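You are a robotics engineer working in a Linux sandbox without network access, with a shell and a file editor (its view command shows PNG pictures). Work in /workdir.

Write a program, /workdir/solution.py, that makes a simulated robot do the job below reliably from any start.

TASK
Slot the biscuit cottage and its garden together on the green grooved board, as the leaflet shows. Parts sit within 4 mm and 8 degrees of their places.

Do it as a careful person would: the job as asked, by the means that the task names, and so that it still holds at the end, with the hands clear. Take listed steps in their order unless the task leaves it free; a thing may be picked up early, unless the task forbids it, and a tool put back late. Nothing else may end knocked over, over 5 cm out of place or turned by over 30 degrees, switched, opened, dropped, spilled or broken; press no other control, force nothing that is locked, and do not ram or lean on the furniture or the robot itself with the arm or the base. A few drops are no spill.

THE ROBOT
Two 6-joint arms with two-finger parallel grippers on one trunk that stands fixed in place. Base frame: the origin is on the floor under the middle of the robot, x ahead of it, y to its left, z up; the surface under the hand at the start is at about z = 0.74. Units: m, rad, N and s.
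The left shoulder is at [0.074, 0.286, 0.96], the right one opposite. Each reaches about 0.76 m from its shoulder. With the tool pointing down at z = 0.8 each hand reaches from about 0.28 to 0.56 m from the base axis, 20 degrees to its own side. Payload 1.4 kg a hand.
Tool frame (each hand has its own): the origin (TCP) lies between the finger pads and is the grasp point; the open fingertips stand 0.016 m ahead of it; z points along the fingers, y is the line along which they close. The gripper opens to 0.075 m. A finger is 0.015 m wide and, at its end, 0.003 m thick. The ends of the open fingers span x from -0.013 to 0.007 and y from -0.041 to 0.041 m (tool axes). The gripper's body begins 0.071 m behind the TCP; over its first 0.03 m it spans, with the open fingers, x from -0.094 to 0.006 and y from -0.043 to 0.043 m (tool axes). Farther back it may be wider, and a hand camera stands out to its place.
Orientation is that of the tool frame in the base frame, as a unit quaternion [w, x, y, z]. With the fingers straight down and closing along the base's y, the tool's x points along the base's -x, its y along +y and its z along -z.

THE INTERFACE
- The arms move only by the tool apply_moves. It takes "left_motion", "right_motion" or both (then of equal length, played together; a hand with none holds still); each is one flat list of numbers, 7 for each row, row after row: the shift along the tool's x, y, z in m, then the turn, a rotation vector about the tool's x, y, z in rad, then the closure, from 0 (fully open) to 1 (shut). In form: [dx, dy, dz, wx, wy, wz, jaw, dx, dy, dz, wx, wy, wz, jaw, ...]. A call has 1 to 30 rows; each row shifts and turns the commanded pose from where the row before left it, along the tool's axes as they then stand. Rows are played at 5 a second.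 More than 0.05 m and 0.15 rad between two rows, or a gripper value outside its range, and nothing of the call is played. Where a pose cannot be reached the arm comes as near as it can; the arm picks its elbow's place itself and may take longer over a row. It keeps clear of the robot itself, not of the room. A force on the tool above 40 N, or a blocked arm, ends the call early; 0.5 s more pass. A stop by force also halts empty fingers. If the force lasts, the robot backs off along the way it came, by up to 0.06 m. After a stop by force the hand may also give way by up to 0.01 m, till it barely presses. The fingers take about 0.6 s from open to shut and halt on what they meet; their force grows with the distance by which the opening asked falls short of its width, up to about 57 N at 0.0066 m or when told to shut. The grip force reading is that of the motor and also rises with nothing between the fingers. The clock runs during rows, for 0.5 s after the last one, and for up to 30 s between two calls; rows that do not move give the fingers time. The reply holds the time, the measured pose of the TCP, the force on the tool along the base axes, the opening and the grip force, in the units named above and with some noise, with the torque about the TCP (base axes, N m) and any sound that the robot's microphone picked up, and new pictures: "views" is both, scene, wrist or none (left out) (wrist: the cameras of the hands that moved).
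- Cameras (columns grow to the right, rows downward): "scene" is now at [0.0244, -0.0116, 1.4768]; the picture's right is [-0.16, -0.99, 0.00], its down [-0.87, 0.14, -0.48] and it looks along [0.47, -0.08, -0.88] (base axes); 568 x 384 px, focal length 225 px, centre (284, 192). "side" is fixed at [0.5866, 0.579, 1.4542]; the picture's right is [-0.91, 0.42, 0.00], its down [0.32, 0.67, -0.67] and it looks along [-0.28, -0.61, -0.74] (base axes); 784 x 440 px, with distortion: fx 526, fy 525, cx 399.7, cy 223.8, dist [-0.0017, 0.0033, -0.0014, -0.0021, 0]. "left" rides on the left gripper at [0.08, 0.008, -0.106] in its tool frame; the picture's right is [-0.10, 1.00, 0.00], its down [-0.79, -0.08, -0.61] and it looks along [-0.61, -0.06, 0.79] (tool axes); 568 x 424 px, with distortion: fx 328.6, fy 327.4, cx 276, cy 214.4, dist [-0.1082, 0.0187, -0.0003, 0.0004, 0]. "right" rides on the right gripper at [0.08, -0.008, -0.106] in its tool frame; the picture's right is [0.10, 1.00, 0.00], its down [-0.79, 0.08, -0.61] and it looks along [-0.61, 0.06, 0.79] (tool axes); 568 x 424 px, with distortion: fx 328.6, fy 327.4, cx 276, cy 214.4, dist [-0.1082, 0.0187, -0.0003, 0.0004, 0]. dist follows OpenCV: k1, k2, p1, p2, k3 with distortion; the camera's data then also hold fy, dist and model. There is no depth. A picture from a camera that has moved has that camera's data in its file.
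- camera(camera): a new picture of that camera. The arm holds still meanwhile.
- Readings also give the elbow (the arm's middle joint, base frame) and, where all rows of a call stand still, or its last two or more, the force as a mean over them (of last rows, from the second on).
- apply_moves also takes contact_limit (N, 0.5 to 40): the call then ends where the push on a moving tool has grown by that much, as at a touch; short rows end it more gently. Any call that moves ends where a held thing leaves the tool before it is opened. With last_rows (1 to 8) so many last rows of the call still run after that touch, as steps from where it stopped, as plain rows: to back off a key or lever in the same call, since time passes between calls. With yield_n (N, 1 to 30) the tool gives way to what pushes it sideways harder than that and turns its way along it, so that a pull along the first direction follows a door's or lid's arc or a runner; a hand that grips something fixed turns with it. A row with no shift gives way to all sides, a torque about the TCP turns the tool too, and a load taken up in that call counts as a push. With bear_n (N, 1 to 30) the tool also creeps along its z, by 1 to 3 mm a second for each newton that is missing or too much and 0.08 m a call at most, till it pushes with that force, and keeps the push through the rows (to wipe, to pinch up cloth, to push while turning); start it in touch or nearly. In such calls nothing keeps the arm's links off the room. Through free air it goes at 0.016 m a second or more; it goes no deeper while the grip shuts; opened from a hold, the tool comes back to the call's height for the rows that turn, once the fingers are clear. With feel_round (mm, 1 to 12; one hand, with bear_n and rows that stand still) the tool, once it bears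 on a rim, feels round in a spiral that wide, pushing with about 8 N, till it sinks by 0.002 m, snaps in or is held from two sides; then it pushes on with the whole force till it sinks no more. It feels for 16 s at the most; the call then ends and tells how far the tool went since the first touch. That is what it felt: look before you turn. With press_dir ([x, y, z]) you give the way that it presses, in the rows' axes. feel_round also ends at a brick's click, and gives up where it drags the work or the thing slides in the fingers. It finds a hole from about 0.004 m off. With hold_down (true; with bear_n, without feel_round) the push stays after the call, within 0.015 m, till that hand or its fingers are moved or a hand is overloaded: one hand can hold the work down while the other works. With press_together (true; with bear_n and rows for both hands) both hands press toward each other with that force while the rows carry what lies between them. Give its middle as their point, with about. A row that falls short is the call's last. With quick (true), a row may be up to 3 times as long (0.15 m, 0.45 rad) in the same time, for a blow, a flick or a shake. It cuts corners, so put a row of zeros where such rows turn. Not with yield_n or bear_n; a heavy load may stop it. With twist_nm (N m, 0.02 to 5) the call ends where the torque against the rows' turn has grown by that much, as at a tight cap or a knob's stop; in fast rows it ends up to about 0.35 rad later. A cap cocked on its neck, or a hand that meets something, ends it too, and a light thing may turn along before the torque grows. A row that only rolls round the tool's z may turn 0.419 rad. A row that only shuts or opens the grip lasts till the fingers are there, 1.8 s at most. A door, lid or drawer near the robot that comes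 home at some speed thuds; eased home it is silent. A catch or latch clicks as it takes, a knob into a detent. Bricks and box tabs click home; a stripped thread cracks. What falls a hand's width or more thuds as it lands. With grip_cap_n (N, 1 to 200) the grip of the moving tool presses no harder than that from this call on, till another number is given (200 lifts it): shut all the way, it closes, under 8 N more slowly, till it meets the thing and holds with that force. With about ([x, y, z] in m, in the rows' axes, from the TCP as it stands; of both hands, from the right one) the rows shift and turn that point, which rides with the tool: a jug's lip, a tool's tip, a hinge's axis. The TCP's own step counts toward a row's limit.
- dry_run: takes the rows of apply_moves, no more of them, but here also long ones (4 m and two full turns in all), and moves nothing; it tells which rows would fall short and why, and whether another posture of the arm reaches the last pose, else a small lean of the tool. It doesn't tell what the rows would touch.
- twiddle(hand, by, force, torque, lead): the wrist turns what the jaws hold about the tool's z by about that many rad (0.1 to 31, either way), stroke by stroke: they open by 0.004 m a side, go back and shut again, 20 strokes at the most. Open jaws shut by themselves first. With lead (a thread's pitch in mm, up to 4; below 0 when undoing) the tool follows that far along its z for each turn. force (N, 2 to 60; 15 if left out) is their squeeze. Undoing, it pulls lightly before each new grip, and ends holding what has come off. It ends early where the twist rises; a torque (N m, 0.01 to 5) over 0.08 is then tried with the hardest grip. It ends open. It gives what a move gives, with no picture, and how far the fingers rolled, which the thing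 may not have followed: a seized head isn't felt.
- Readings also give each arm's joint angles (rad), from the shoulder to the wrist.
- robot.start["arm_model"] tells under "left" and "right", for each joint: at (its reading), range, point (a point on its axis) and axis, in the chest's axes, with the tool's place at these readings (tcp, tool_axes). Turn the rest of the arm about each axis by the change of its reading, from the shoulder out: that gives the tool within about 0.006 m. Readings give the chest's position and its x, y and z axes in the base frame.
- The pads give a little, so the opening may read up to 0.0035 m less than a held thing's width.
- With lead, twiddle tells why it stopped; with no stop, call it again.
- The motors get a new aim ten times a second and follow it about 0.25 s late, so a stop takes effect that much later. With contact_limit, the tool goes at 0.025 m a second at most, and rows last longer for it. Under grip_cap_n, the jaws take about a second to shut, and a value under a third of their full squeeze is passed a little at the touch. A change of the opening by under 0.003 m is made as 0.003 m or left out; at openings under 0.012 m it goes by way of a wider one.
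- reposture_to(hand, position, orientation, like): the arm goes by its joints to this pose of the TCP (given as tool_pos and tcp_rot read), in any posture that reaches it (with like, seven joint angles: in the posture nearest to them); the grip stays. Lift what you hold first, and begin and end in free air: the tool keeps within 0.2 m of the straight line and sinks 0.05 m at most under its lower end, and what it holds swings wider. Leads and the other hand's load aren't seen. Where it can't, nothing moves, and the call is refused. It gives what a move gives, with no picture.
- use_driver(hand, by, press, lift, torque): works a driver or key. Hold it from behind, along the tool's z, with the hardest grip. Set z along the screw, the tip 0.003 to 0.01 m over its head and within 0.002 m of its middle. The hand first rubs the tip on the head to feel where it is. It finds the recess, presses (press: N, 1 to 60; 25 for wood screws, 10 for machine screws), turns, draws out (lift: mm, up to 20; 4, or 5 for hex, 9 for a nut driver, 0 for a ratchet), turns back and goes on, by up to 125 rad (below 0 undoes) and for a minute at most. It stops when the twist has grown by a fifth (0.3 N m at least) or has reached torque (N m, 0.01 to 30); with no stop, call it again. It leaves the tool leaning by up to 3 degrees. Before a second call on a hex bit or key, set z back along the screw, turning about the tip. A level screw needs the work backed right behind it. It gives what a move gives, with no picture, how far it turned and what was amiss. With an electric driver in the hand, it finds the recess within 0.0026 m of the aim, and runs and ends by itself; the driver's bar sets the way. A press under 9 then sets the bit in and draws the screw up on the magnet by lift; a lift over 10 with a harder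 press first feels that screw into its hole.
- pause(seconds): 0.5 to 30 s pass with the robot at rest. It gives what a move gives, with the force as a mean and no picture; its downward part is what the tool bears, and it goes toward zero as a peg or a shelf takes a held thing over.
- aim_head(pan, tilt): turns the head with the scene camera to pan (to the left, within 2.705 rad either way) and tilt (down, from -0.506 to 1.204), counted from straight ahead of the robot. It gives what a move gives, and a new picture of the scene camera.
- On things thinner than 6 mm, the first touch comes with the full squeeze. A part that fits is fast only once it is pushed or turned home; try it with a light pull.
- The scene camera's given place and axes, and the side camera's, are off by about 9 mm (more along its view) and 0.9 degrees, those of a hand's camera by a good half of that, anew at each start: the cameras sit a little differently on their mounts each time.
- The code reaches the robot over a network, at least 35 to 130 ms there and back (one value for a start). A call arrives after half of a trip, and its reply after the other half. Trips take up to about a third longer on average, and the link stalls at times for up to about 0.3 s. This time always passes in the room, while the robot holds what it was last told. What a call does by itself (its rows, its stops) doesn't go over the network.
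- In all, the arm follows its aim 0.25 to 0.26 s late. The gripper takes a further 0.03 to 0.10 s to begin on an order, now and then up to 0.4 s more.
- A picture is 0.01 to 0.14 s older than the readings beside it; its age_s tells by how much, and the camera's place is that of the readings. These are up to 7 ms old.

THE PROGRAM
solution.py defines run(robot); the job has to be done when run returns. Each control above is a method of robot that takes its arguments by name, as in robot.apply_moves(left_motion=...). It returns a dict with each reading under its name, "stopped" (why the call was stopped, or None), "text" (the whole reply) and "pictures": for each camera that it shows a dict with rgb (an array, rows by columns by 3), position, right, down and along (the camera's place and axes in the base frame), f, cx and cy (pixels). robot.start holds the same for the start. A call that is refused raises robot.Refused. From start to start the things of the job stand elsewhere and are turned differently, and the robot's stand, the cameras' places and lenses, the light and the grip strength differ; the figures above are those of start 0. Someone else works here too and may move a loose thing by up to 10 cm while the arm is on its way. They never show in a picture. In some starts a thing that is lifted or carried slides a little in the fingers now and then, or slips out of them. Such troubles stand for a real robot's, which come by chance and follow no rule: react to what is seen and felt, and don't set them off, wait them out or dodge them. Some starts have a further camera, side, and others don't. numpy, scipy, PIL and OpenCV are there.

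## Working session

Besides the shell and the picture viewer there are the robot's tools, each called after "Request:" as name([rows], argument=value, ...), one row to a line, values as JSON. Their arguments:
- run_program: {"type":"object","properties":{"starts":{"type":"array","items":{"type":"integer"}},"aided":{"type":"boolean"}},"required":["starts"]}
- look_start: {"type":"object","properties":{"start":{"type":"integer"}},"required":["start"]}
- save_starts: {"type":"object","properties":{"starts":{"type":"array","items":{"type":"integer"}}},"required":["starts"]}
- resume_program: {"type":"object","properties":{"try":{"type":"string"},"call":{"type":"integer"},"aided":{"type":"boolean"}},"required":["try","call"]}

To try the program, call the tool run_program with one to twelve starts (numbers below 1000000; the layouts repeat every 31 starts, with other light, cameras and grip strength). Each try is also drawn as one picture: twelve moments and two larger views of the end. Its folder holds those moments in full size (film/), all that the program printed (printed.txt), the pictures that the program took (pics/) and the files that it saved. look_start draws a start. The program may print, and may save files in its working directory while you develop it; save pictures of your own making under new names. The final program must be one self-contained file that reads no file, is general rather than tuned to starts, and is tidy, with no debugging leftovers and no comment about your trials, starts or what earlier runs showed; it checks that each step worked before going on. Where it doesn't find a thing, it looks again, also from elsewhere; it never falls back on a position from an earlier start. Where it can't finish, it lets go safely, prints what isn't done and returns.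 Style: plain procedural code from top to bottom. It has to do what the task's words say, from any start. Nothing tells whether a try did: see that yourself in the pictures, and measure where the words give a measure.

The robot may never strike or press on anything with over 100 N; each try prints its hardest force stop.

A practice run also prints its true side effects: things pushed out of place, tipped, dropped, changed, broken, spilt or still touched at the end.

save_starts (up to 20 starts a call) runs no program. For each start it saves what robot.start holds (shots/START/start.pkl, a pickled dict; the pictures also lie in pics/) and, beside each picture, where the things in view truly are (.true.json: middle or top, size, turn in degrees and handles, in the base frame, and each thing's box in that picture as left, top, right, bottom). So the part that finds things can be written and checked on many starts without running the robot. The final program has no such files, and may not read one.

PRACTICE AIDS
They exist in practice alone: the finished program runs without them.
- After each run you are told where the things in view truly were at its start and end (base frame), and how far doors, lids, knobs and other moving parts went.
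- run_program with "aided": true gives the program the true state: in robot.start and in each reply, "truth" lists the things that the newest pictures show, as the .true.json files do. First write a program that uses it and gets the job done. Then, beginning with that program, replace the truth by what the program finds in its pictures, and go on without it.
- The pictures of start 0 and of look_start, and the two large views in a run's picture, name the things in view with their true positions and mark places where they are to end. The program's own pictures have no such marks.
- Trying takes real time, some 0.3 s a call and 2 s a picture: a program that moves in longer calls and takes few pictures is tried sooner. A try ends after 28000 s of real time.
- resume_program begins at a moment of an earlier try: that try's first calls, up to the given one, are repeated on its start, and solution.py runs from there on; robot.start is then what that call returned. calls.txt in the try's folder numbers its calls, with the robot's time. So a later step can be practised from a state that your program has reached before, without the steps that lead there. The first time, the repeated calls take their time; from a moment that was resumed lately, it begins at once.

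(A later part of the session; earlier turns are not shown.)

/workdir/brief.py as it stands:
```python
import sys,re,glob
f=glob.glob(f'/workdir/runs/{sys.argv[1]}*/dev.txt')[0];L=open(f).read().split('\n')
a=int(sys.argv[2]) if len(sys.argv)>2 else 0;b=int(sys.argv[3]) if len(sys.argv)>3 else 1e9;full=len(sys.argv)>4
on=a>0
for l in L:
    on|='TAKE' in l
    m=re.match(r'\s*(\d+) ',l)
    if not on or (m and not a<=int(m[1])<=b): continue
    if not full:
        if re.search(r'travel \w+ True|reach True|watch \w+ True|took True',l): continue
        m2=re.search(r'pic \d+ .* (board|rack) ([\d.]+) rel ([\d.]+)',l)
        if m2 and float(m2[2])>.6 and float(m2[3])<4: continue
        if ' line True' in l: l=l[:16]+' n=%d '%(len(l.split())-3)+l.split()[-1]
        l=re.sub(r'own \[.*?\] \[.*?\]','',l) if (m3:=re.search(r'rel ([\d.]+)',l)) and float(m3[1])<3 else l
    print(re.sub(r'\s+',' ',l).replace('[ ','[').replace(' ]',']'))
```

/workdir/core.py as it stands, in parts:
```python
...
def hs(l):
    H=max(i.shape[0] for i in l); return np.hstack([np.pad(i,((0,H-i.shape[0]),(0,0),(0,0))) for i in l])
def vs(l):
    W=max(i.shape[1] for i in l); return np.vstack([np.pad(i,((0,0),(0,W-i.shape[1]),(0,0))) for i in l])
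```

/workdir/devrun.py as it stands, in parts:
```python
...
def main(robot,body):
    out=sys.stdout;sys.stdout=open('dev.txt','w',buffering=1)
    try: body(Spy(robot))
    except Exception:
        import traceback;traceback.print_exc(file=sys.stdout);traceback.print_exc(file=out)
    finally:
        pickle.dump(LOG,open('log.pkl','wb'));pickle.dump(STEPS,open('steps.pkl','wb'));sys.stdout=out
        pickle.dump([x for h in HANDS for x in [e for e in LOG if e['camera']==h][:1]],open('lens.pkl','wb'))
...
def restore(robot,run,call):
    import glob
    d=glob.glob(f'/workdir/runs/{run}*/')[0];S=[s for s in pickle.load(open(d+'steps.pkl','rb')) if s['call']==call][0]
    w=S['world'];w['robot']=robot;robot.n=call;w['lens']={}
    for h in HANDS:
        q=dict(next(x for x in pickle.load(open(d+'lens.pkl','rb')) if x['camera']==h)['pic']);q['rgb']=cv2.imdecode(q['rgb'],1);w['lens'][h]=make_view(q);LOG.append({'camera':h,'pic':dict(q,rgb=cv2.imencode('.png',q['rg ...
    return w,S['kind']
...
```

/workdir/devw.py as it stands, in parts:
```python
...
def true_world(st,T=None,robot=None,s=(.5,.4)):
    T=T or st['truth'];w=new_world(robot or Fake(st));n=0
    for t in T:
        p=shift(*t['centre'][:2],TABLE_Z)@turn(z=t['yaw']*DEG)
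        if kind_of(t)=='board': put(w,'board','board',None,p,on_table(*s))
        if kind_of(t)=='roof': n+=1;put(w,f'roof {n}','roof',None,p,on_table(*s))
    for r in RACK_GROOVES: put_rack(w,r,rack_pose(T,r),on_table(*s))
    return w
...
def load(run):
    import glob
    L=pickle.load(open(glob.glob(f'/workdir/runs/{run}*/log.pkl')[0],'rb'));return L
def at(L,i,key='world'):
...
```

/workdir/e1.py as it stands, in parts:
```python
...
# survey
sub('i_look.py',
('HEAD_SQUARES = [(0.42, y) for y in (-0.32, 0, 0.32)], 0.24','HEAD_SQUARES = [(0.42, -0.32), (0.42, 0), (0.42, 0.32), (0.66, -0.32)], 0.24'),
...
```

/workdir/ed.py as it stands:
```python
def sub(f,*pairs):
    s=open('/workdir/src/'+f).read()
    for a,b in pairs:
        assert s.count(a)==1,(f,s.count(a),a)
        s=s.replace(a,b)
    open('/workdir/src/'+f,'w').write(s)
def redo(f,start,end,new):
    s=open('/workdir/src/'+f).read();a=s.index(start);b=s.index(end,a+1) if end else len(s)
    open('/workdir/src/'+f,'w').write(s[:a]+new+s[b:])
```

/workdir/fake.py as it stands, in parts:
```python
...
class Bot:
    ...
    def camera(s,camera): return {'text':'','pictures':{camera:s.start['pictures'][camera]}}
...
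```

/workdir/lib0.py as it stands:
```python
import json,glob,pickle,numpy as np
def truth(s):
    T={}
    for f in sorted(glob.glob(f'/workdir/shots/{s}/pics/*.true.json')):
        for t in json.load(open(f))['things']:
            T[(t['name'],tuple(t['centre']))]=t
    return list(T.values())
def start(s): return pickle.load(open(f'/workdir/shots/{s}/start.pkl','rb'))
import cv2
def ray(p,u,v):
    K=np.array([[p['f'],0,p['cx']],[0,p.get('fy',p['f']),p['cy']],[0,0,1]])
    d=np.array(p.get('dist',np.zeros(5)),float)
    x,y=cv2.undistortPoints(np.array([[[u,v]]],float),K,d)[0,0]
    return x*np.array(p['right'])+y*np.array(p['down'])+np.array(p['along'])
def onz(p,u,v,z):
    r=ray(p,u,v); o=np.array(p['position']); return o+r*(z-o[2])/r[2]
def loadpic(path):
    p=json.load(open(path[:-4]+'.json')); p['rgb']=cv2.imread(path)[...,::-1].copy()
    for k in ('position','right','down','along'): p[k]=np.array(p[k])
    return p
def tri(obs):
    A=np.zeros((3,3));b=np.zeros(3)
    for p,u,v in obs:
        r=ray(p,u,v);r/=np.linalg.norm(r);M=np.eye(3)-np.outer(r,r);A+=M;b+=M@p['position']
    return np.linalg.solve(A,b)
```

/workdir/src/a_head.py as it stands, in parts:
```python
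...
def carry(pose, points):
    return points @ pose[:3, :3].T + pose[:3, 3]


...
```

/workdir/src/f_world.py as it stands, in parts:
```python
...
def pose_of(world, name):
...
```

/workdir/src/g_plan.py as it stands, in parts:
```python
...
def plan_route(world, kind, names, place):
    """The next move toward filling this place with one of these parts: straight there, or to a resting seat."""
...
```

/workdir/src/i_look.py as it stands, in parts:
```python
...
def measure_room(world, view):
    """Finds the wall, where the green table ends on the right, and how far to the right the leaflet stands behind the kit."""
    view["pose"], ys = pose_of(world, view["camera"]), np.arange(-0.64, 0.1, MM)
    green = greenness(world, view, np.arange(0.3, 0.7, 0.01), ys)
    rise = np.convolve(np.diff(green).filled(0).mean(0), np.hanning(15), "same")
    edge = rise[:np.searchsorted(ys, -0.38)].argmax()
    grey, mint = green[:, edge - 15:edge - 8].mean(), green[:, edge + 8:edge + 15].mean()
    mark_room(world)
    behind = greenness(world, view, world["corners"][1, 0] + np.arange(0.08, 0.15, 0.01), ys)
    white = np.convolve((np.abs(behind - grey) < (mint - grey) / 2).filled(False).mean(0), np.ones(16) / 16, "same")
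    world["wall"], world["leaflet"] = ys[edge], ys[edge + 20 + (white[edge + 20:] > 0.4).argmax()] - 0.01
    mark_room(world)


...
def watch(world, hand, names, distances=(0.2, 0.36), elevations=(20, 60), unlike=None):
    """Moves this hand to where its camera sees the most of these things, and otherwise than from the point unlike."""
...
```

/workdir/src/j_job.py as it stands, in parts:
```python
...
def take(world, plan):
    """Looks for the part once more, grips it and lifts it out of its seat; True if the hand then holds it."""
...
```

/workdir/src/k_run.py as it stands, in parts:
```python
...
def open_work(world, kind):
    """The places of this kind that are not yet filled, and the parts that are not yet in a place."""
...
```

```bash
cd /workdir && head -30 runs/030_start21/dev.txt | cut -c1-170; echo; sed -n 1,200p runs/030_start43/dev.txt | grep -E "sight|gumdrop" | cut -c1-170 | head -30; python3 -c "
import json;L=json.load(open('layout.json'));print(L['21'],L['12'])"
```

```text
   2   travel left True [0.331 0.332 1.151] lead [ 1.2 -1.6 -0.7] [ 0.2 -0.3  0. ] call 1
   3   travel right True [ 0.33  -0.312  1.149] lead [-0.8  1.7 -0.1] [-0.  -0.1  0.2] call 2
  13    sight board [(0.95, 390.0, -72.0), (0.88, 369.0, -63.0)]
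  13    pic 0 scene board 0.54 rel 15.0 own [-0.5 -2.6  0. ] [ 0. -0.  2.] 
  21    sight house rack [(0.92, 465.0, 212.0), (0.86, 501.0, 216.0)]
  21    pic 0 scene house rack 0.65 rel 6.5 own [ 3.6 -0.6  0. ] [ 0.  -0.   2.1] 
  32    sight garden rack [(0.79, 354.0, -344.0), (0.51, 264.0, -341.0)]
  33    pic 0 scene garden rack 0.81 rel 4.4 own [-3.1  0.3  0. ] [ 0.  -0.  -1.9] 
  33   room wall -470.0 leaflet -460.0
  35    sight roof 1 [(0.95, 312.0, 198.0), (0.93, 219.0, 201.0)]
  35    pic 0 scene roof 1 0.83 rel 1.7 own [-1.1  0.1  0. ] [-0.  -0.   3.8] 
  37    sight roof 2 [(0.93, 219.0, 201.0), (0.76, 219.0, 201.0)]
  37    pic 0 scene roof 2 0.83 rel 1.5 own [-0.9  0.5  0. ] [-0.  -0.   3.4] 
  37    sight gumdrop 1 [(0.93, 207.0, 3.0)]
  37    pic 0 scene gumdrop 1 1.0 rel 0.7 own [-0.1 -0.5 -0. ] [ 0. -0.  0.] 
  38    sight gumdrop 2 []
  53   travel left True [0.381 0.    0.868] lead [-2.   1.3  2.4] [-0.4  0.4 -0.6] call 6
  54    pic 1 left  board 0.84 rel 9.7 own [ 0.6 -1.   0. ] [0.  0.  0.1] 
  56   travel left True [ 0.34  -0.091  0.896] lead [-0.1  0.1  0.4] [-0.1 -0.4  0.5] call 8
  57    pic 2 left  board 0.83 rel 8.0 own [ 0.3 -0.5 -0. ] [-0.  0. -0.] 
  59   travel left True [ 0.413 -0.012  0.854] lead [0.8 1.8 3.2] [0.4 0.4 0.3] call 10
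  60    pic 3 left  board 0.89 rel 2.6 own [-0.2 -0.5  0. ] [ 0. -0.  0.] 
  63   travel left True [ 0.351 -0.091  0.871] lead [ 0.3 -1.2 -0.1] [0.1 0.2 0.5] call 12
  64    pic 4 left  board 0.81 rel 4.3 own [-0.  -0.2  0. ] [-0. -0.  0.] 
  67   travel left True [ 0.354 -0.045  0.829] lead [ 0.   1.6 -1.2] [-0.5 -0.2 -0.2] call 14
  68    pic 5 left  board 0.88 rel 3.6 own [0.2 0.1 0. ] [-0. -0. -0.] 
  72   travel left True [0.342 0.324 1.147] lead [-0.3  0.2 -2.4] [ 0.1  0.  -0.5] call 17
  81   travel right True [ 0.35  -0.051  0.83 ] lead [-1.7  1.2  0.2] [-0.3  0.1 -0.6] call 19
  82    pic 6 right board 0.79 rel 10.7 own [-0.1 -0.8  0. ] [-0.  -0.  -0.2] 
  85   travel right True [ 0.373 -0.059  0.828] lead [0.6 0.7 2.5] [-0.4  0.4  0.5] call 21

  14    sight board [(0.94, 378.0, -33.0), (0.86, 369.0, -51.0)]
  23    sight house rack [(0.91, 495.0, 224.0), (0.86, 519.0, 228.0)]
  35    sight garden rack [(0.8, 435.0, -311.0), (0.5, 348.0, -320.0)]
  37    sight roof 1 [(0.93, 357.0, 237.0), (0.93, 252.0, 213.0)]
  39    sight roof 2 [(0.93, 252.0, 213.0), (0.75, 258.0, 213.0)]
  39    sight gumdrop 1 [(0.9, 273.0, -296.0), (0.58, 705.0, -146.0)]
  39    pic 0 scene gumdrop 1 None rel 0.0 own [0. 0. 0.] [0. 0. 0.] 
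  40    sight gumdrop 2 [(0.58, 705.0, -146.0), (0.42, 900.0, -200.0)]
  40    pic 0 scene gumdrop 2 None rel 0.0 own [0. 0. 0.] [0. 0. 0.] 
 121    pic 15 right gumdrop 1 0.6 rel 4.3 own [ 1.6 -3.1  0. ] [-0.   0.  -8.7] 
 122 SEEK gumdrop 2 [ 705. -146.  740.] call 39
 128    sight gumdrop 2 []
 132    sight gumdrop 2 []
 136    sight gumdrop 2 []
 140    sight gumdrop 2 []
 144    sight gumdrop 2 [(0.35, 186.0, -185.0), (0.34, 183.0, -236.0)]
 144    pic 20 right gumdrop 2 0.16 rel 0.0 own [0. 0. 0.] [0. 0. 0.] 
 148    pic 21 right gumdrop 2 0.1 rel 0.0 own [0. 0. 0.] [0. 0. 0.] 
 161    pic 22 left  gumdrop 2 0.0 rel 0.0 own [0. 0. 0.] [0. 0. 0.] 
 161    pic 20 right gumdrop 2 None rel 0.0 own [0. 0. 0.] [0. 0. 0.] 
 168    pic 23 right gumdrop 2 0.2 rel 0.0 own [0. 0. 0.] [0. 0. 0.] 
 176    sight gumdrop 2 []
 178    sight gumdrop 2 [(0.39, 168.0, -7.0), (0.38, 189.0, 5.0)]
 178    pic 25 left  gumdrop 2 0.0 rel 0.0 own [0. 0. 0.] [0. 0. 0.] 
 183    pic 26 left  gumdrop 2 0.0 rel 0.0 own [0. 0. 0.] [0. 0. 0.] 
 200    pic 27 right gumdrop 2 0.0 rel 0.0 own [0. 0. 0.] [0. 0. 0.] 
 200    pic 25 left  gumdrop 2 None rel 0.0 own [0. 0. 0.] [0. 0. 0.] 
 205    pic 28 left  gumdrop 2 0.0 rel 0.0 own [0. 0. 0.] [0. 0. 0.] 
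 220    pic 29 right gumdrop 2 0.0 rel 0.0 own [0. 0. 0.] [0. 0. 0.] 
 225    sight gumdrop 2 []
{'wall': -0.495, 'leaflet': -0.25, 'gum': [[0.378, -0.481], [0.201, -0.001]]} {'wall': -0.495, 'leaflet': -0.24299999999999966, 'gum': [[0.283, -0.297], [0.58, -0.477]]}
```

```bash
cd /workdir && cat > v/hv.py <<'EOF'
import sys;sys.path.insert(0,'/workdir')
from devw import *
ims=[]
for r in sys.argv[1:]:
    L=load(r);e=L[0];im=cv2.imdecode(e['pic']['rgb'],1)[...,::-1]
    ims.append(cv2.resize(im[60:330,150:500],None,fx=2.5,fy=2.5,interpolation=cv2.INTER_CUBIC))
cv2.imwrite('/workdir/v/a.png',hs(ims))
EOF
python3 v/hv.py 030_start21 030_start43
```

```text
(no output)
```

View /workdir/v/a.png

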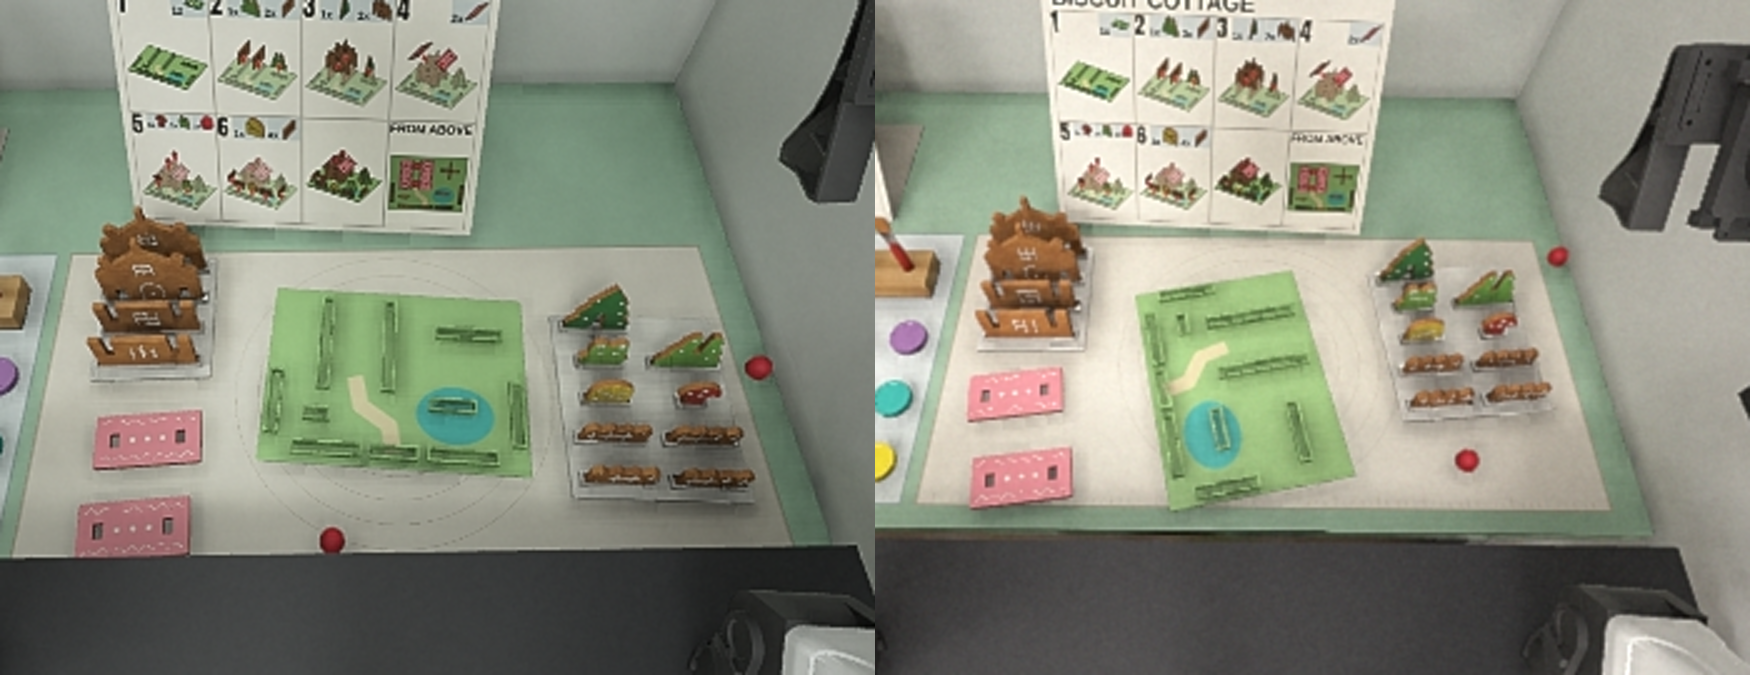

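```bash
cd /workdir && python3 - <<'EOF'
from ed import *
sub('i_look.py',('''    rise = np.convolve(np.diff(green).filled(0).mean(0), np.hanning(15), "same")
    edge = rise[:np.searchsorted(ys, -0.38)].argmax()
    grey, mint = green[:, edge - 15:edge - 8].mean(), green[:, edge + 8:edge + 15].mean()
''','''    rise = np.median([np.convolve(row, np.hanning(15), "same") for row in np.diff(green).filled(0)], axis=0)
    edge = rise[:np.searchsorted(ys, -0.38)].argmax()
    grey, mint = np.ma.median(green[:, edge - 15:edge - 8]), np.ma.median(green[:, edge + 8:edge + 15])
'''))
EOF
cat > v/wall2.py <<'EOF'
import sys;sys.path.insert(0,'/workdir')
from devw import *
import json,glob
lay=json.load(open('/workdir/layout.json'))
for r in sys.argv[1:]:
    L=load(r);_,v=at(L,0);out=[]
    for i in (0,11):
        w,_=at(L,i,'after' if i==0 else 'world')
        if i: 
            w0,_=at(L,0);w['joints']=w0['joints']
        measure_room(w,v);out.append((round(w['wall']*1e3),round(w['leaflet']*1e3)))
    s=int(r.split('start')[1])%31;print(r,out,lay[str(s)]['wall'],round(lay[str(s)]['leaflet'],3))
EOF
python3 v/wall2.py 030_start{9,21,60,43,56,39}; python3 brief.py 030_start60 | cut -c1-220 | sed -n 1,75p
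```

```text
030_start9 [(-457, -240), (-453, -238)] -0.445 -0.23
030_start21 [(-497, -199), (-497, -201)] -0.495 -0.25
030_start60 [(-442, -128), (-443, -128)] -0.445 -0.134
030_start43 [(-490, -242), (-492, -242)] -0.495 -0.243
030_start56 [(-477, -217), (-481, -220)] -0.495 -0.25
030_start39 [(-532, -285), (-536, -285)] -0.545 -0.25
 120 TAKE cleft tree 8 right edge-21 at [-0. -2. 64.] tilt 0 cost 0.1 to board [82. 56.] call 40
 132 squeezed 46.3 7.7
 153 pic 18 left cleft tree 8 0.76 rel 5.4 own [-0.5 2.2 -1.8] [0.9 0.2 -0.1] TRUE-EST [-0.5 -2.2 0.8] tilt 2/1
 154 pic 19 right cleft tree 8 0.71 rel 0.7 TRUE-EST [-0.2 -2. 0.8] tilt 2/1
 155 line True n=3 12.6/0.8/0
 158 lower True 12.6/0.8/0 5.5/1.1/1 -0.7/0.2/2
 160 pic 20 left cleft tree 8 0.84 rel 0.6 TRUE-EST [-1.3 -2.1 0.4] tilt 1/0
 164 pic 21 left cleft tree 8 0.89 rel 0.5 TRUE-EST [-0.4 -0.9 -0.1] tilt 0/0
 164 set True cleft tree 8 misfit [0.4 0.3] pre -0.4/1.3/0 call 65 t 162.6
 164 TAKE wall 1 left edge-42 at [-0. -4. 61.] tilt 0 cost 0.9 to board [-9. 36.] call 65
 174 squeezed 60.2 6.3
 197 pic 23 right wall 1 0.76 rel 1.9 TRUE-EST [2.1 -1.2 0.7] tilt 2/2
 198 pic 24 left wall 1 0.69 rel 2.7 TRUE-EST [-0. -0.5 -0.5] tilt 2/2
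 200 line True n=3 13.1/0.3/1
 203 lower True 13.1/0.3/1 7.9/0.7/4 -0.0/2.0/4
 205 pic 25 right wall 1 0.67 rel 1.8 TRUE-EST [0.3 -1.8 0.3] tilt 0/0
 208 pic 26 right wall 1 0.74 rel 0.3 TRUE-EST [-0.1 -0.5 0.1] tilt 0/1
 208 set True wall 1 misfit [0.3 0.6] pre -0.3/1.8/0 call 89 t 207.9
 208 TAKE wall 2 left edge-28 at [-0. -3. 62.] tilt 0 cost 0.7 to board [-81. 36.] call 89
 218 squeezed 60.2 6.1
 233 pic 28 right wall 2 0.73 rel 2.9 TRUE-EST [2.4 -1.2 0.8] tilt 1/0
 234 pic 29 left wall 2 0.59 rel 3.6 own [0.1 3.2 0.4] [1.1 -0. 0.1] TRUE-EST [-0.3 -1.2 -0.8] tilt 1/1
 235 line True n=2 16.1/0.6/1
 238 lower True 16.1/0.6/1 9.8/0.7/3 1.7/0.9/3 -0.6/0.4/4
 240 pic 30 right wall 2 0.67 rel 1.4 TRUE-EST [1.3 -0.5 0.6] tilt 0/0
 243 pic 31 right wall 2 0.74 rel 0.4 TRUE-EST [-0.1 -0.7 0.2] tilt 0/1
 243 set True wall 2 misfit [0.5 0.7] pre -0.7/2.0/0 call 113 t 248.1
 243 TAKE pointed tree 9 right edge-42 at [-0. -4. 62.] tilt 0 cost 0.6 to board [82. 56.] call 113
 252 squeezed 42.6 11.9
 254 reach False [21. -0.7 7.9] [0.2 2.8 -0.3] call 123
 264 pic 33 left pointed tree 9 0.72 rel 1.0 TRUE-EST [-4.2 -1.5 0.1] tilt 3/0
 265 pic 34 right pointed tree 9 0.63 rel 2.7 TRUE-EST [-2.7 -1.3 -0.7] tilt 3/1
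 272 line True n=8 80.3/0.5/8
 287 lower False 80.3/0.5/8 74.3/1.4/9 73.9/2.4/15 W 75.3/4.4/16 72.6/0.5/12 W 75.9/1.0/16 76.2/0.6/15
 297 pic 35 left pointed tree 9 0.74 rel 1.6 TRUE-EST [-0.6 -2.4 0.4] tilt 4/3
 298 pic 36 right pointed tree 9 0.77 rel 0.2 TRUE-EST [-0.1 -1.6 -0.2] tilt 4/3
 305 line True n=10 83.2/1.1/11
 318 lower False 83.2/1.1/11 76.8/2.2/9 75.0/1.5/13 W 76.8/3.3/15 75.8/0.6/14 W 76.9/0.3/15
 325 pic 37 left pointed tree 9 0.65 rel 2.1 TRUE-EST [-3. -1.7 1.5] tilt 1/1
 326 pic 38 right pointed tree 9 0.85 rel 0.1 TRUE-EST [-1. -1.7 -0.1] tilt 1/1
 333 line True n=10 86.0/1.5/14
 346 lower False 86.0/1.5/14 84.9/0.5/14 W 85.1/1.2/14 82.7/1.0/13 W 85.7/0.9/16 85.1/1.2/14
 347 set False pointed tree 9 misfit [89. 0.8] pre 89.0/2.8/4 call 179 t 366.7
 353 pic 39 left pointed tree 9 0.76 rel 2.1 TRUE-EST [-1.9 -1.5 0.7] tilt 2/2
 354 pic 40 right pointed tree 9 0.86 rel 0.0 TRUE-EST [-0.7 -1.4 -0.2] tilt 2/2
 361 line True n=9 85.1/0.7/13
 374 lower False 85.1/0.7/13 84.4/1.4/14 W 87.0/2.6/17 86.5/1.6/14 W 88.1/0.3/16 89.6/0.8/16
 384 pic 41 left pointed tree 9 0.86 rel 1.5 TRUE-EST [-0.6 -2.1 -0.3] tilt 1/1
 385 pic 42 right pointed tree 9 0.87 rel 0.0 TRUE-EST [-0.3 -1.4 -0.4] tilt 1/1
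 392 line True n=9 86.6/1.3/15
 408 lower False 86.6/1.3/15 86.2/1.0/15 W 86.3/1.4/15 85.5/1.3/14 W 86.9/2.6/16 82.5/1.8/11 76.9/0.5/9 72.1/1.3/10 71.1/1.4/14
 419 pic 43 left pointed tree 9 0.73 rel 1.3 TRUE-EST [-0.8 -0.8 0.1] tilt 1/1
 420 pic 44 right pointed tree 9 0.86 rel 0.0 TRUE-EST [-0.3 -1. -0.3] tilt 1/1
 429 line True n=10 81.4/1.0/10
 443 lower False 81.4/1.0/10 78.8/1.7/12 W 81.7/3.6/15 79.7/0.4/13 W 82.0/0.9/15 80.3/1.7/13
 444 set False pointed tree 9 misfit [84.6 0.8] pre 84.6/2.3/4 call 239 t 471.9
 455 pic 45 left pointed tree 9 0.89 rel 1.8 TRUE-EST [-0.9 -2.7 0.8] tilt 2/1
 457 pic 46 right pointed tree 9 0.84 rel 0.0 TRUE-EST [0.1 -2. -0.7] tilt 2/2
 466 line True n=8 84.5/1.4/12
 481 lower False 84.5/1.4/12 78.6/1.2/9 77.1/2.0/13 W 78.4/3.0/15 76.5/1.2/13 W 79.1/1.4/16 78.3/0.6/14
 491 pic 47 left pointed tree 9 0.63 rel 0.9 TRUE-EST [-0.9 -0.5 0.3] tilt 1/1
 492 pic 48 right pointed tree 9 0.89 rel 0.0 TRUE-EST [0.1 -0.7 -0.2] tilt 1/1
 500 line True n=7 86.1/1.0/14
 514 lower False 86.1/1.0/14 85.9/0.9/15 W 86.2/2.3/15 85.2/0.9/14 W 86.2/0.4/15 85.0/1.0/14
 530 pic 49 left pointed tree 9 0.91 rel 0.6 TRUE-EST [-1.4 -2.5 -0.1] tilt 2/1
 532 pic 50 right pointed tree 9 0.9 rel 0.0 TRUE-EST [-0.2 -1.8 -0.8] tilt 2/1
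 540 line True n=8 79.9/1.1/8
 557 lower False 79.9/1.1/8 74.5/0.6/10 71.0/0.6/12 W 75.4/3.2/16 75.0/2.6/15 W 77.0/2.4/17 75.8/0.5/14
 558 set False pointed tree 9 misfit [84.3 0.9] pre 84.2/3.4/9 call 296 t 583.0
 577 pic 51 left garden rack 0.65 rel 6.7 own [0. -1.4 0.] [0. -0. 0.8] 
 577 pic 51 left pointed tree 9 0.78 rel 7.8 own [-0. 0.2 -0.1] [-0. 0. 0.1] TRUE-EST [1.8 -4.2 -2.7] tilt 1/2
 578 pic 52 right pointed tree 9 0.84 rel 0.0 TRUE-EST [1.8 -4.3 -2.8] tilt 1/2
 586 line True n=9 23.0/0.9/14
 601 lower False 23.0/0.9/14 22.7/0.7/15 W 18.9/1.0/11 19.0/1.1/15 W 14.2/0.8/10 14.0/0.4/15
 615 pic 53 left garden rack 0.67 rel 5.5 own [0.2 -1.4 0.] [0. -0. -0.] 
```

```bash
cd /workdir && sed -n 120,150p runs/030_start60/calls.txt | cut -c1-260; grep -n "reach\|travel right" runs/030_start60/dev.txt | sed -n 1,60p | cut -c1-140
```

```text
120 259.3 s apply_moves
121 261.3 s apply_moves
122 262.3 s apply_moves
123 263.9 s apply_moves
124 270.8 s apply_moves
125 271.6 s apply_moves
126 273.6 s apply_moves
127 273.7 s camera
128 274.0 s camera
129 275.5 s apply_moves
130 276.5 s apply_moves
131 277.5 s apply_moves
132 278.6 s apply_moves
133 279.6 s apply_moves
134 280.6 s apply_moves
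135 281.6 s apply_moves
136 282.7 s apply_moves
137 283.9 s apply_moves
138 285.1 s apply_moves
139 291.2 s apply_moves
140 292.2 s apply_moves
141 298.2 s apply_moves
142 299.2 s apply_moves
143 300.2 s apply_moves
144 307.4 s apply_moves
145 309.0 s apply_moves
146 309.1 s camera
147 309.5 s camera
148 311.1 s apply_moves
149 312.1 s apply_moves
150 313.1 s apply_moves
2:   3   travel right True [ 0.33  -0.308  1.15 ] lead [-0.1 -1.8  0.4] [ 0.  -0.2 -0.4] call 2
29:  77   travel right True [ 0.397 -0.024  0.831] lead [-1.5  0.9  0.4] [-0.1  0.1 -0.5] call 18
31:  82   travel right True [ 0.471 -0.037  0.841] lead [0.7 0.7 3.8] [-0.4  0.1  0.2] call 20
33:  87   travel right True [ 0.439 -0.049  0.878] lead [-1.2  1.8 -3.3] [-0.5 -0.6  0.3] call 22
35:  89   travel right True [ 0.529 -0.049  0.872] lead [-1.1 -0.3  1.3] [0.3 0.1 0.7] call 24
37:  93   travel right True [ 0.397 -0.039  0.855] lead [ 1.2  2.1 -2.7] [-0.5 -0.3 -0.2] call 26
39:  96   travel right True [ 0.34  -0.302  1.147] lead [-0.9 -0.5 -1.8] [ 0.3  0.1 -0.1] call 28
44: 102   travel right True [ 0.463 -0.295  0.863] lead [ 1.2 -0.1  1.8] [-0.2  0.1  0.2] call 31
53: 114   travel right True [ 0.365 -0.258  0.826] lead [-0.1 -0.7  0.8] [ 0.4 -0.1  0.2] call 37
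56: 119   travel right True [ 0.698 -0.269  0.842] lead [-0.6 -2.   3.3] [ 0.3 -0.1  0.3] call 39
68: 124   travel right True [ 0.558 -0.315  0.856] lead [ 2.3 -0.3  4.3] [ 0.1  0.4 -0.1] call 41
70: 126    reach True [ 0.2 -0.5  1.8] [-0.2  0.1  0.4] call 43
71: 128    reach True [-2.4 -0.8  1.3] [ 0.2 -0.6 -0.5] call 45
72: 128    reach True [ 0.5  0.6 -0.2] [ 0.   0.2 -0. ] call 46
74: 135    reach True [ 0.2 -0.9 -2.5] [0.  0.4 0.1] call 50
76: 141   travel right True [ 0.542 -0.08   0.834] lead [ 0.7 -2.   2.5] [ 0.4 -0.1  0.3] call 51
87: 163    reach True [-1.  -1.  -1.9] [-0.  0. -0.] call 64
94: 169    reach True [ 0.2 -0.7  1.7] [-0.  -0.2  0.1] call 68
95: 170    reach True [-1.   0.1 -0.9] [ 0.  -0.2  0.2] call 69
96: 171    reach True [0.5 0.3 0.5] [-0.2  0.1  0. ] call 70
98: 177    reach True [1.4 0.4 0.6] [-0.1  0.5  0. ] call 74
100: 184   travel right True [ 0.338 -0.306  1.15 ] lead [ 0.3 -1.   0.8] [ 0.1  0.  -0.1] call 75
102: 196   travel right True [ 0.489 -0.114  0.883] lead [-2.6  1.1  1.7] [-0.6 -0.1 -0.2] call 78
112: 207    reach True [ 4.4 -0.8  5. ] [ 0.4  0.3 -0.3] call 88
119: 214    reach True [ 2.7 -0.8  1.8] [0.1 0.4 0.1] call 93
120: 215    reach True [-1.9  0.3 -0.4] [ 0.1  0.3 -0. ] call 94
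121: 216    reach True [0.5 0.5 0.9] [ 0.  -0.4 -0. ] call 95
123: 221    reach True [-0.5 -0.  -0.2] [-0.1 -0.1  0.1] call 99
126: 232   travel right True [ 0.508 -0.077  0.915] lead [1.3 0.1 1.9] [-0.1  0.4 -0.3] call 102
136: 243    reach True [1.6 0.4 3.2] [ 0.   0.1 -0.1] call 112
141: 245   travel right True [ 0.576 -0.219  0.851] lead [ 4.  -1.4  2.3] [0.3 0.4 0.1] call 114
143: 247    reach True [1.  0.7 0.6] [-0.2  0.1 -0.1] call 116
144: 248    reach True [-3.6  0.   0.6] [ 0.1 -0.4  0.2] call 118
145: 249    reach True [-1.5  0.1  0.5] [-0.  -0.1 -0.2] call 120
147: 254    reach False [21.  -0.7  7.9] [ 0.2  2.8 -0.3] call 123
149: 261   travel right True [ 0.546 -0.082  0.905] lead [5.8 1.5 8. ] [-0.6 -0.2  0.4] call 125
158: 288    reach True [1.4 0.  1.5] [0. 0. 0.] call 143
167: 319    reach True [0.7 0.  0.7] [0. 0. 0.] call 162
176: 347    reach True [-3.6 -0.1 -3.5] [0. 0. 0.] call 179
178: 349   travel right True [ 0.548 -0.086  0.909] lead [10.5  3.8  9.5] [-1.1  0.2  1.1] call 180
187: 376    reach True [-1.9  0.3 -2.4] [0.1 0.  0.4] call 199
196: 410    reach True [-2.6 -1.6 -1.2] [ 0.3 -0.1 -0.3] call 221
205: 444    reach True [-0.4 -0.  -0.4] [0. 0. 0.] call 239
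207: 447   travel right True [ 0.549 -0.086  0.908] lead [9.9 4.3 9.2] [-1.1  0.1  1.3] call 240
216: 482    reach True [-0.3 -0.  -0.3] [0. 0. 0.] call 258
225: 516    reach True [-3.1 -1.7 -3.1] [ 0.3 -0.1 -0.3] call 277
234: 558    reach True [-0.2 -0.  -0.2] [0. 0. 0.] call 296
236: 564   travel right True [ 0.614 -0.221  0.85 ] lead [15.  -2.2  6.6] [0.3 1.6 0. ] call 297
245: 602    reach True [2.9 0.  2.7] [0. 0. 0.] call 315
254: 641    reach True [-1.7  0.4 -0.2] [-0.1 -0.3  0. ] call 334
263: 675    reach True [ 4.  -0.   3.6] [0. 0. 0.] call 352
266: 682   travel right True [ 0.605 -0.221  0.852] lead [15.9 -1.7  7.7] [ 0.3  1.9 -0.2] call 354
275: 712    reach True [3.1 0.  2.8] [0. 0. 0.] call 371
284: 738    reach True [-2.8  0.2 -0. ] [-0.1 -0.5  0.1] call 384
293: 765    reach True [4.  0.  3.6] [0. 0. 0.] call 401
297: 771   travel right False [ 0.602 -0.223  0.83 ] lead [ 4.5 -0.7  2.8] [ 0.2  0.4 -0.2] call 402
298: 772   travel right False [ 0.602 -0.223  0.83 ] lead [ 4.5 -0.7  2.8] [ 0.2  0.4 -0.2] call 402
299: 772   travel right False [ 0.602 -0.223  0.83 ] lead [ 4.5 -0.7  2.8] [ 0.2  0.4 -0.2] call 402
300: 773   travel right False [ 0.602 -0.223  0.83 ] lead [ 4.5 -0.7  2.8] [ 0.2  0.4 -0.2] call 402
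301: 774   travel right False [ 0.602 -0.223  0.83 ] lead [ 4.5 -0.7  2.8] [ 0.2  0.4 -0.2] call 402
```

View /workdir/runs/030_start60/film.png

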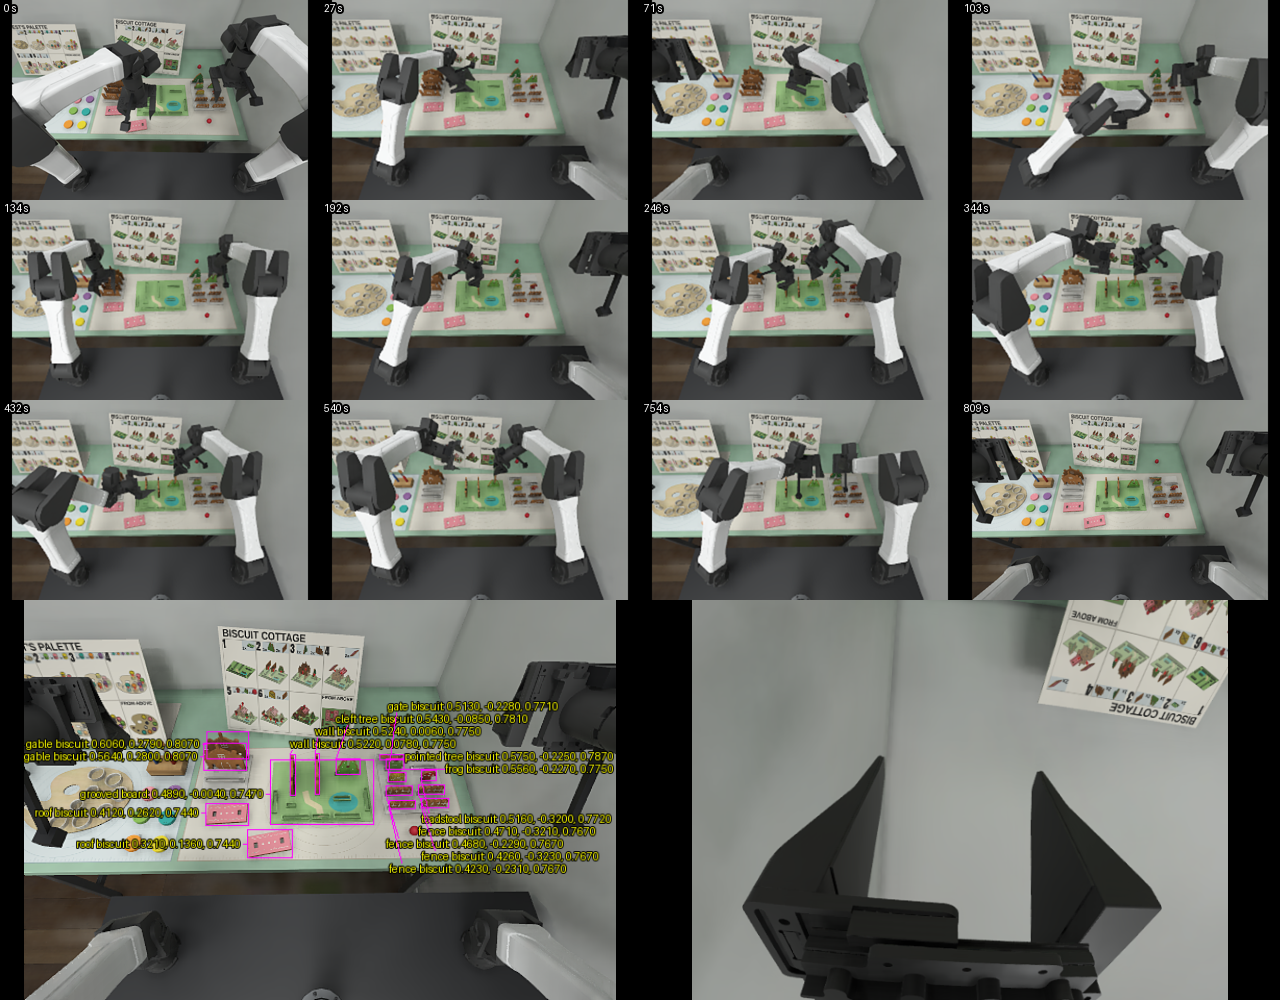

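```bash
cd /workdir && cat > v/lead.py <<'EOF'
import re,glob,sys,numpy as np
N=[]
for f in sorted(glob.glob(f'/workdir/runs/{sys.argv[1]}*/dev.txt')):
    L=open(f).read().split('\n');out=[];n=[]
    for i,l in enumerate(L):
        m=re.search(r'travel \w+ True \[.*?\] lead \[(.*?)\]',l)
        if m: n.append(np.linalg.norm([float(x) for x in m[1].split()]))
        if 'squeezed' in l and 'reach' in L[i+1]:
            m=re.search(r'reach (\w+) \[(.*?)\]',L[i+1]);out.append('%s%.0f'%('' if m[1]=='True' else 'F',np.linalg.norm([float(x) for x in m[2].split()])))
    print(f.split('/')[3],'travel lead',np.percentile(n,[50,90,98,100]).round(1),'lift',*out)
    print('    squeezes',*[l.split('squeezed')[1].strip().replace(' ','/') for l in L if 'squeezed' in l])
EOF
python3 v/lead.py 030; python3 brief.py 030_start56 1040 | cut -c1-220 | sed -n 1,60p
```

```text
030_start21 travel lead [2.1 3.7 4.5 4.7] lift
    squeezes
030_start39 travel lead [ 3.9  9.4 13.4 22.2] lift 2 3 3 4 F7 6 6 1 1 1 3 3 1 1 3 2 6
    squeezes 44.2/9.7 59.8/11.5 59.6/11.1 42.9/9.1 60.4/10.9 60.3/9.2 56.6/9.0 56.6/11.7 42.3/13.1 40.5/8.5 24.6/6.1 24.3/8.3 43.0/8.8 66.5/10.1 66.7/9.4 67.1/6.3 67.1/6.5
030_start43 travel lead [2.3 3.8 5.5 5.8] lift
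    squeezes
030_start56 travel lead [2.5 4.  4.4 4.9] lift 2 4 1 4 2 3 3 5 1 2 1 1
    squeezes 42.9/8.7 6.2/4.2 59.7/9.2 42.5/9.6 60.1/9.3 59.7/10.1 56.2/10.6 56.6/11.3 42.5/7.4 40.6/9.2 24.6/4.0 24.6/5.1
030_start60 travel lead [ 3.1  6.7 16.4 17.7] lift 3 2 1 F22
    squeezes 46.3/7.7 60.2/6.3 60.2/6.1 42.6/11.9
030_start9 travel lead [2.8 4.5 6.1 9.6] lift 2 0 2 2 1 1 1 3 3 1 4 1 1 3 1 0 0
    squeezes 42.6/8.5 60.3/6.2 59.4/11.0 42.3/9.5 60.0/9.8 59.7/10.6 56.1/11.7 56.4/10.7 42.3/12.6 40.2/10.9 24.3/7.0 24.3/5.5 42.6/12.7 6.6/5.3 7.8/4.3 66.6/9.1 66.9/7.2
1042 pic 94 left frog 7 0.64 rel 0.3 TRUE-EST [-0.5 -0.5 0.] tilt 0/1
1042 set True frog 7 misfit [0.5 0.5] pre -4.1/3.6/-1 call 489 t 1000.8
1044 TAKE gumdrop 1 right edge+28 at [5. 0. 18.] tilt 0 cost 0.2 to board [-45. 1.] call 489
1050 pic 95 right gumdrop 1 0.81 rel 3.1 own [1.7 -1.2 0.] [0. 0. -2.7] 
1057 squeezed 24.6 4.0
1080 pic 96 left gumdrop 1 0.93 rel 1.4 
1081 pic 97 right gumdrop 1 0.74 rel 0.5 
1084 line True n=3 16.4/0.3/0
1089 lower True 16.4/0.3/0 8.5/0.1/0 1.8/0.4/1 -0.3/1.2/3
1092 pic 98 left gumdrop 1 0.81 rel 1.6 
1097 pic 99 left gumdrop 1 0.61 rel 0.6 
1097 set True gumdrop 1 misfit [0.5 0.1] pre 1.3/1.1/2 call 517 t 1054.4
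1104 TAKE gumdrop 2 right edge+0 at [-0. 5. 22.] tilt 0 cost 2.6 to None [260. -240.] call 517
1115 pic 100 right gumdrop 2 0.95 rel 2.1 
1119 squeezed 24.6 5.1
1134 !! call 530 apply_moves stopped in row 18 (right hand): the held thing left the tool; the commanded pose is now the measured one []
1134 travel right False [0.441 -0.347 0.848] lead [0. 0. 0.] [0. 0. 0.] call 530
1134 set False gumdrop 2 misfit [203.7 13.7] pre call 530 t 1093.1
1135 SEEK gumdrop 2 [441. -347. 826.] call 531
1138 sight gumdrop 2 [(0.88, 486.0, -377.0), (0.46, 498.0, -117.0)]
1138 pic 101 scene gumdrop 2 None rel 0.0 
1142 pic 102 right gumdrop 2 0.73 rel 21.7 own [-17.8 2.1 0.] [0. -0. -0.] 
1142 sought True gumdrop 2 [468. -375. 740.]
1154 FAILED gumdrop
1163 END t 1121.3 cpu 131 open {'gumdrop': 1, 'gate': 1, 'fence': 4}
1163 worst ((np.float64(342.79304017979365), np.float64(3.8381731392624387)), 'fence 2')
Not done: 1 x gumdrop not in place.
Not done: 1 x gate not in place.
Not done: 4 x fence not in place.
```

```bash
cd /workdir && sed -n 517,531p runs/030_start56/calls.txt | tr '\n' ';'; python3 - <<'EOF'
from devw import *
import json
lay=json.load(open('layout.json'))
for s in range(31):
    w=true_world(start(s),truth(s));R=pose_of(w,'garden rack');l=lay[str(s)];o=[]
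    for g in l['gum']:
        q=carry(inv(R),np.r_[g,.74])[:2];d=np.linalg.norm(np.maximum(np.abs(q)-(.091,.108),0))
        if g[1]-l['wall']<.07 or g[0]>.6 or d<.04: o.append('(%.3f,%.3f) edge %.0f rack %.0f in rack %s'%(*g,(g[1]-l['wall'])*1e3,d*1e3,(q*1e3).round()))
    if o: print(s,*o)
EOF
cat > solution.py <<'EOF'
import sys; sys.path.insert(0,'/workdir')
import devrun,core
from core import *
def body(robot):
    w,kind=devrun.restore(robot,'030_start56',517)
    places,names=core.open_work(w,kind);p=core.plan_route(w,kind,names,places[0]);h=p['hand']
    core.watch(w,h,names)
    t=core.squeeze
    core.take(w,p)
    goal=pose_of(w,h)
    ims=[]
    for i in range(12):
        r=robot.camera(camera=h);im=r['pictures'][h]['rgb'][::-1,::-1,::-1];ims.append(im[230:400,210:380])
        print(i,r['t'],r[h+'_grip_width'],r[h+'_gripper_force']);robot.pause(seconds=3)
    cv2.imwrite('seq.png',cv2.resize(vs([hs(ims[:6]),hs(ims[6:])]),None,fx=1.5,fy=1.5))
def run(robot): devrun.main(robot,body)
EOF
```

```text
517 1054.5 s camera;518 1069.7 s apply_moves;519 1072.3 s apply_moves;520 1072.4 s camera;521 1074.3 s apply_moves;522 1075.3 s apply_moves;523 1076.5 s apply_moves;524 1077.5 s apply_moves;525 1078.9 s apply_moves;526 1079.9 s apply_moves;527 1081.5 s apply_moves;528 1082.7 s apply_moves;529 1087.6 s apply_moves;530 1093.1 s apply_moves;531 1094.3 s apply_moves;2 (0.490,-0.400) edge 45 rack 32 in rack [123.  19.]
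3 (0.459,-0.406) edge 39 rack 25 in rack [116.  44.]
10 (0.677,-0.388) edge 57 rack 152 in rack [ 72. 260.]
11 (0.470,-0.475) edge 20 rack 46 in rack [137. -23.]
12 (0.580,-0.477) edge 18 rack 83 in rack [173. 122.]
13 (0.348,-0.447) edge 48 rack 81 in rack [  49. -189.]
16 (0.324,-0.381) edge 64 rack 81 in rack [ 109. -187.]
20 (0.488,-0.454) edge 41 rack 22 in rack [113.  35.]
21 (0.378,-0.481) edge 14 rack 50 in rack [141.  43.]
22 (0.346,-0.404) edge 41 rack 23 in rack [114. -69.]
24 (0.337,-0.385) edge 60 rack 25 in rack [ 116. -111.]
25 (0.530,-0.462) edge 33 rack 43 in rack [134.  -8.]
26 (0.470,-0.422) edge 23 rack 30 in rack [121.  -3.]
28 (0.620,-0.510) edge 35 rack 100 in rack [137. 197.]
29 (0.765,-0.265) edge 180 rack 133 in rack [ -4. 241.]
30 (0.373,-0.457) edge 38 rack 67 in rack [ 134. -159.]
```

Request:
resume_program(try="030_start56", call=517)

```text
start 56: the program ran to its end; ended at 1098 s after 15 calls; force stops 0; side effects: none; picture: runs/031_start56/film.png
truly, at the start (base frame, m): grooved board middle [0.437, -0.092, 0.747], turned 178.0 degrees; wall biscuit middle [0.544, 0.163, 0.778], turned -98.0 degrees; wall biscuit middle [0.503, 0.168, 0.778], turned -98.0 degrees; gable biscuit middle [0.628, 0.152, 0.807], turned -98.0 degrees; gable biscuit middle [0.586, 0.157, 0.807], turned -98.0 degrees; cleft tree biscuit middle [0.577, -0.371, 0.784], turned -86.0 degrees; pointed tree biscuit middle [0.616, -0.277, 0.793], turned -86.0 degrees; frog biscuit middle [0.571, -0.279, 0.775], turned -86.0 degrees; toadstool biscuit middle [0.532, -0.374, 0.772], turned -86.0 degrees; fence biscuit middle [0.487, -0.377, 0.767], turned -86.0 degrees; fence biscuit middle [0.481, -0.285, 0.767], turned -86.0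 degrees; fence biscuit middle [0.442, -0.38, 0.767], turned -86.0 degrees; fence biscuit middle [0.436, -0.288, 0.767], turned -86.0 degrees; gate biscuit middle [0.526, -0.282, 0.771], turned -86.0 degrees; roof biscuit middle [0.407, 0.155, 0.744], turned -85.0 degrees; roof biscuit middle [0.319, 0.158, 0.744], turned -87.0 degrees
truly, at the end (base frame, m): grooved board middle [0.396, -0.088, 0.747], turned 180.0 degrees; wall biscuit middle [0.405, -0.124, 0.775], turned -91.0 degrees; wall biscuit middle [0.477, -0.124, 0.775], turned -90.0 degrees; gable biscuit middle [0.44, -0.16, 0.804], turned 180.0 degrees; gable biscuit middle [0.442, -0.089, 0.804], turned 180.0 degrees; cleft tree biscuit middle [0.315, -0.143, 0.781], turned 0.0 degrees; pointed tree biscuit middle [0.315, -0.142, 0.79], turned -90.0 degrees; frog biscuit middle [0.335, -0.053, 0.772], turned 0.0 degrees; toadstool biscuit middle [0.482, -0.036, 0.769], turned 0.0 degrees; fence biscuit middle [0.487, -0.377, 0.767], turned -86.0 degrees; fence biscuit middle [0.481, -0.285, 0.767], turned -86.0 degrees; fence biscuit middle [0.442, -0.38, 0.767], turned -86.0 degrees; fence biscuit middle [0.436, -0.288, 0.767], turned -86.0 degrees; gate biscuit middle [0.526, -0.282, 0.771], turned -86.0 degrees; roof biscuit middle [0.479, -0.125, 0.825], turned -91.0 degrees; roof biscuit middle [0.403, -0.125, 0.825], turned -91.0 degrees
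Traceback (most recent call last):
  File "/workdir/devrun.py", line 39, in main
    try: body(Spy(robot))
         ~~~~^^^^^^^^^^^^
  File "solution.py", line 14, in body
    print(i,r['t'],r[h+'_grip_width'],r[h+'_gripper_force']);robot.pause(seconds=3)
            ~^^^^^
KeyError: 't'
```

```bash
cd /workdir && sed -i "s/print(i,r\['t'\],r\[h+'_grip_width'\],r\[h+'_gripper_force'\]);robot.pause(seconds=3)/r=robot.pause(seconds=3);print(i,r['t'],r[h+'_grip_width'],r[h+'_gripper_force'])/" solution.py
```

```text
(no output)
```

Request:
resume_program(try="030_start56", call=517)

```text
start 56: the program ran to its end; ended at 1143 s after 38 calls; force stops 0; side effects: none; picture: runs/032_start56/film.png
truly, at the start (base frame, m): grooved board middle [0.437, -0.092, 0.747], turned 178.0 degrees; wall biscuit middle [0.544, 0.163, 0.778], turned -98.0 degrees; wall biscuit middle [0.503, 0.168, 0.778], turned -98.0 degrees; gable biscuit middle [0.628, 0.152, 0.807], turned -98.0 degrees; gable biscuit middle [0.586, 0.157, 0.807], turned -98.0 degrees; cleft tree biscuit middle [0.577, -0.371, 0.784], turned -86.0 degrees; pointed tree biscuit middle [0.616, -0.277, 0.793], turned -86.0 degrees; frog biscuit middle [0.571, -0.279, 0.775], turned -86.0 degrees; toadstool biscuit middle [0.532, -0.374, 0.772], turned -86.0 degrees; fence biscuit middle [0.487, -0.377, 0.767], turned -86.0 degrees; fence biscuit middle [0.481, -0.285, 0.767], turned -86.0 degrees; fence biscuit middle [0.442, -0.38, 0.767], turned -86.0 degrees; fence biscuit middle [0.436, -0.288, 0.767], turned -86.0 degrees; gate biscuit middle [0.526, -0.282, 0.771], turned -86.0 degrees; roof biscuit middle [0.407, 0.155, 0.744], turned -85.0 degrees; roof biscuit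 middle [0.319, 0.158, 0.744], turned -87.0 degrees
truly, at the end (base frame, m): grooved board middle [0.396, -0.088, 0.747], turned 180.0 degrees; wall biscuit middle [0.405, -0.124, 0.775], turned -91.0 degrees; wall biscuit middle [0.477, -0.124, 0.775], turned -90.0 degrees; gable biscuit middle [0.44, -0.16, 0.804], turned 180.0 degrees; gable biscuit middle [0.442, -0.089, 0.804], turned 180.0 degrees; cleft tree biscuit middle [0.315, -0.143, 0.781], turned 0.0 degrees; pointed tree biscuit middle [0.315, -0.142, 0.79], turned -90.0 degrees; frog biscuit middle [0.335, -0.053, 0.772], turned 0.0 degrees; toadstool biscuit middle [0.482, -0.036, 0.769], turned 0.0 degrees; fence biscuit middle [0.487, -0.377, 0.767], turned -86.0 degrees; fence biscuit middle [0.481, -0.285, 0.767], turned -86.0 degrees; fence biscuit middle [0.442, -0.38, 0.767], turned -86.0 degrees; fence biscuit middle [0.436, -0.288, 0.767], turned -86.0 degrees; gate biscuit middle [0.526, -0.282, 0.771], turned -86.0 degrees; roof biscuit middle [0.479, -0.125, 0.825], turned -91.0 degrees; roof biscuit middle [0.403, -0.125, 0.825], turned -91.0 degrees
```

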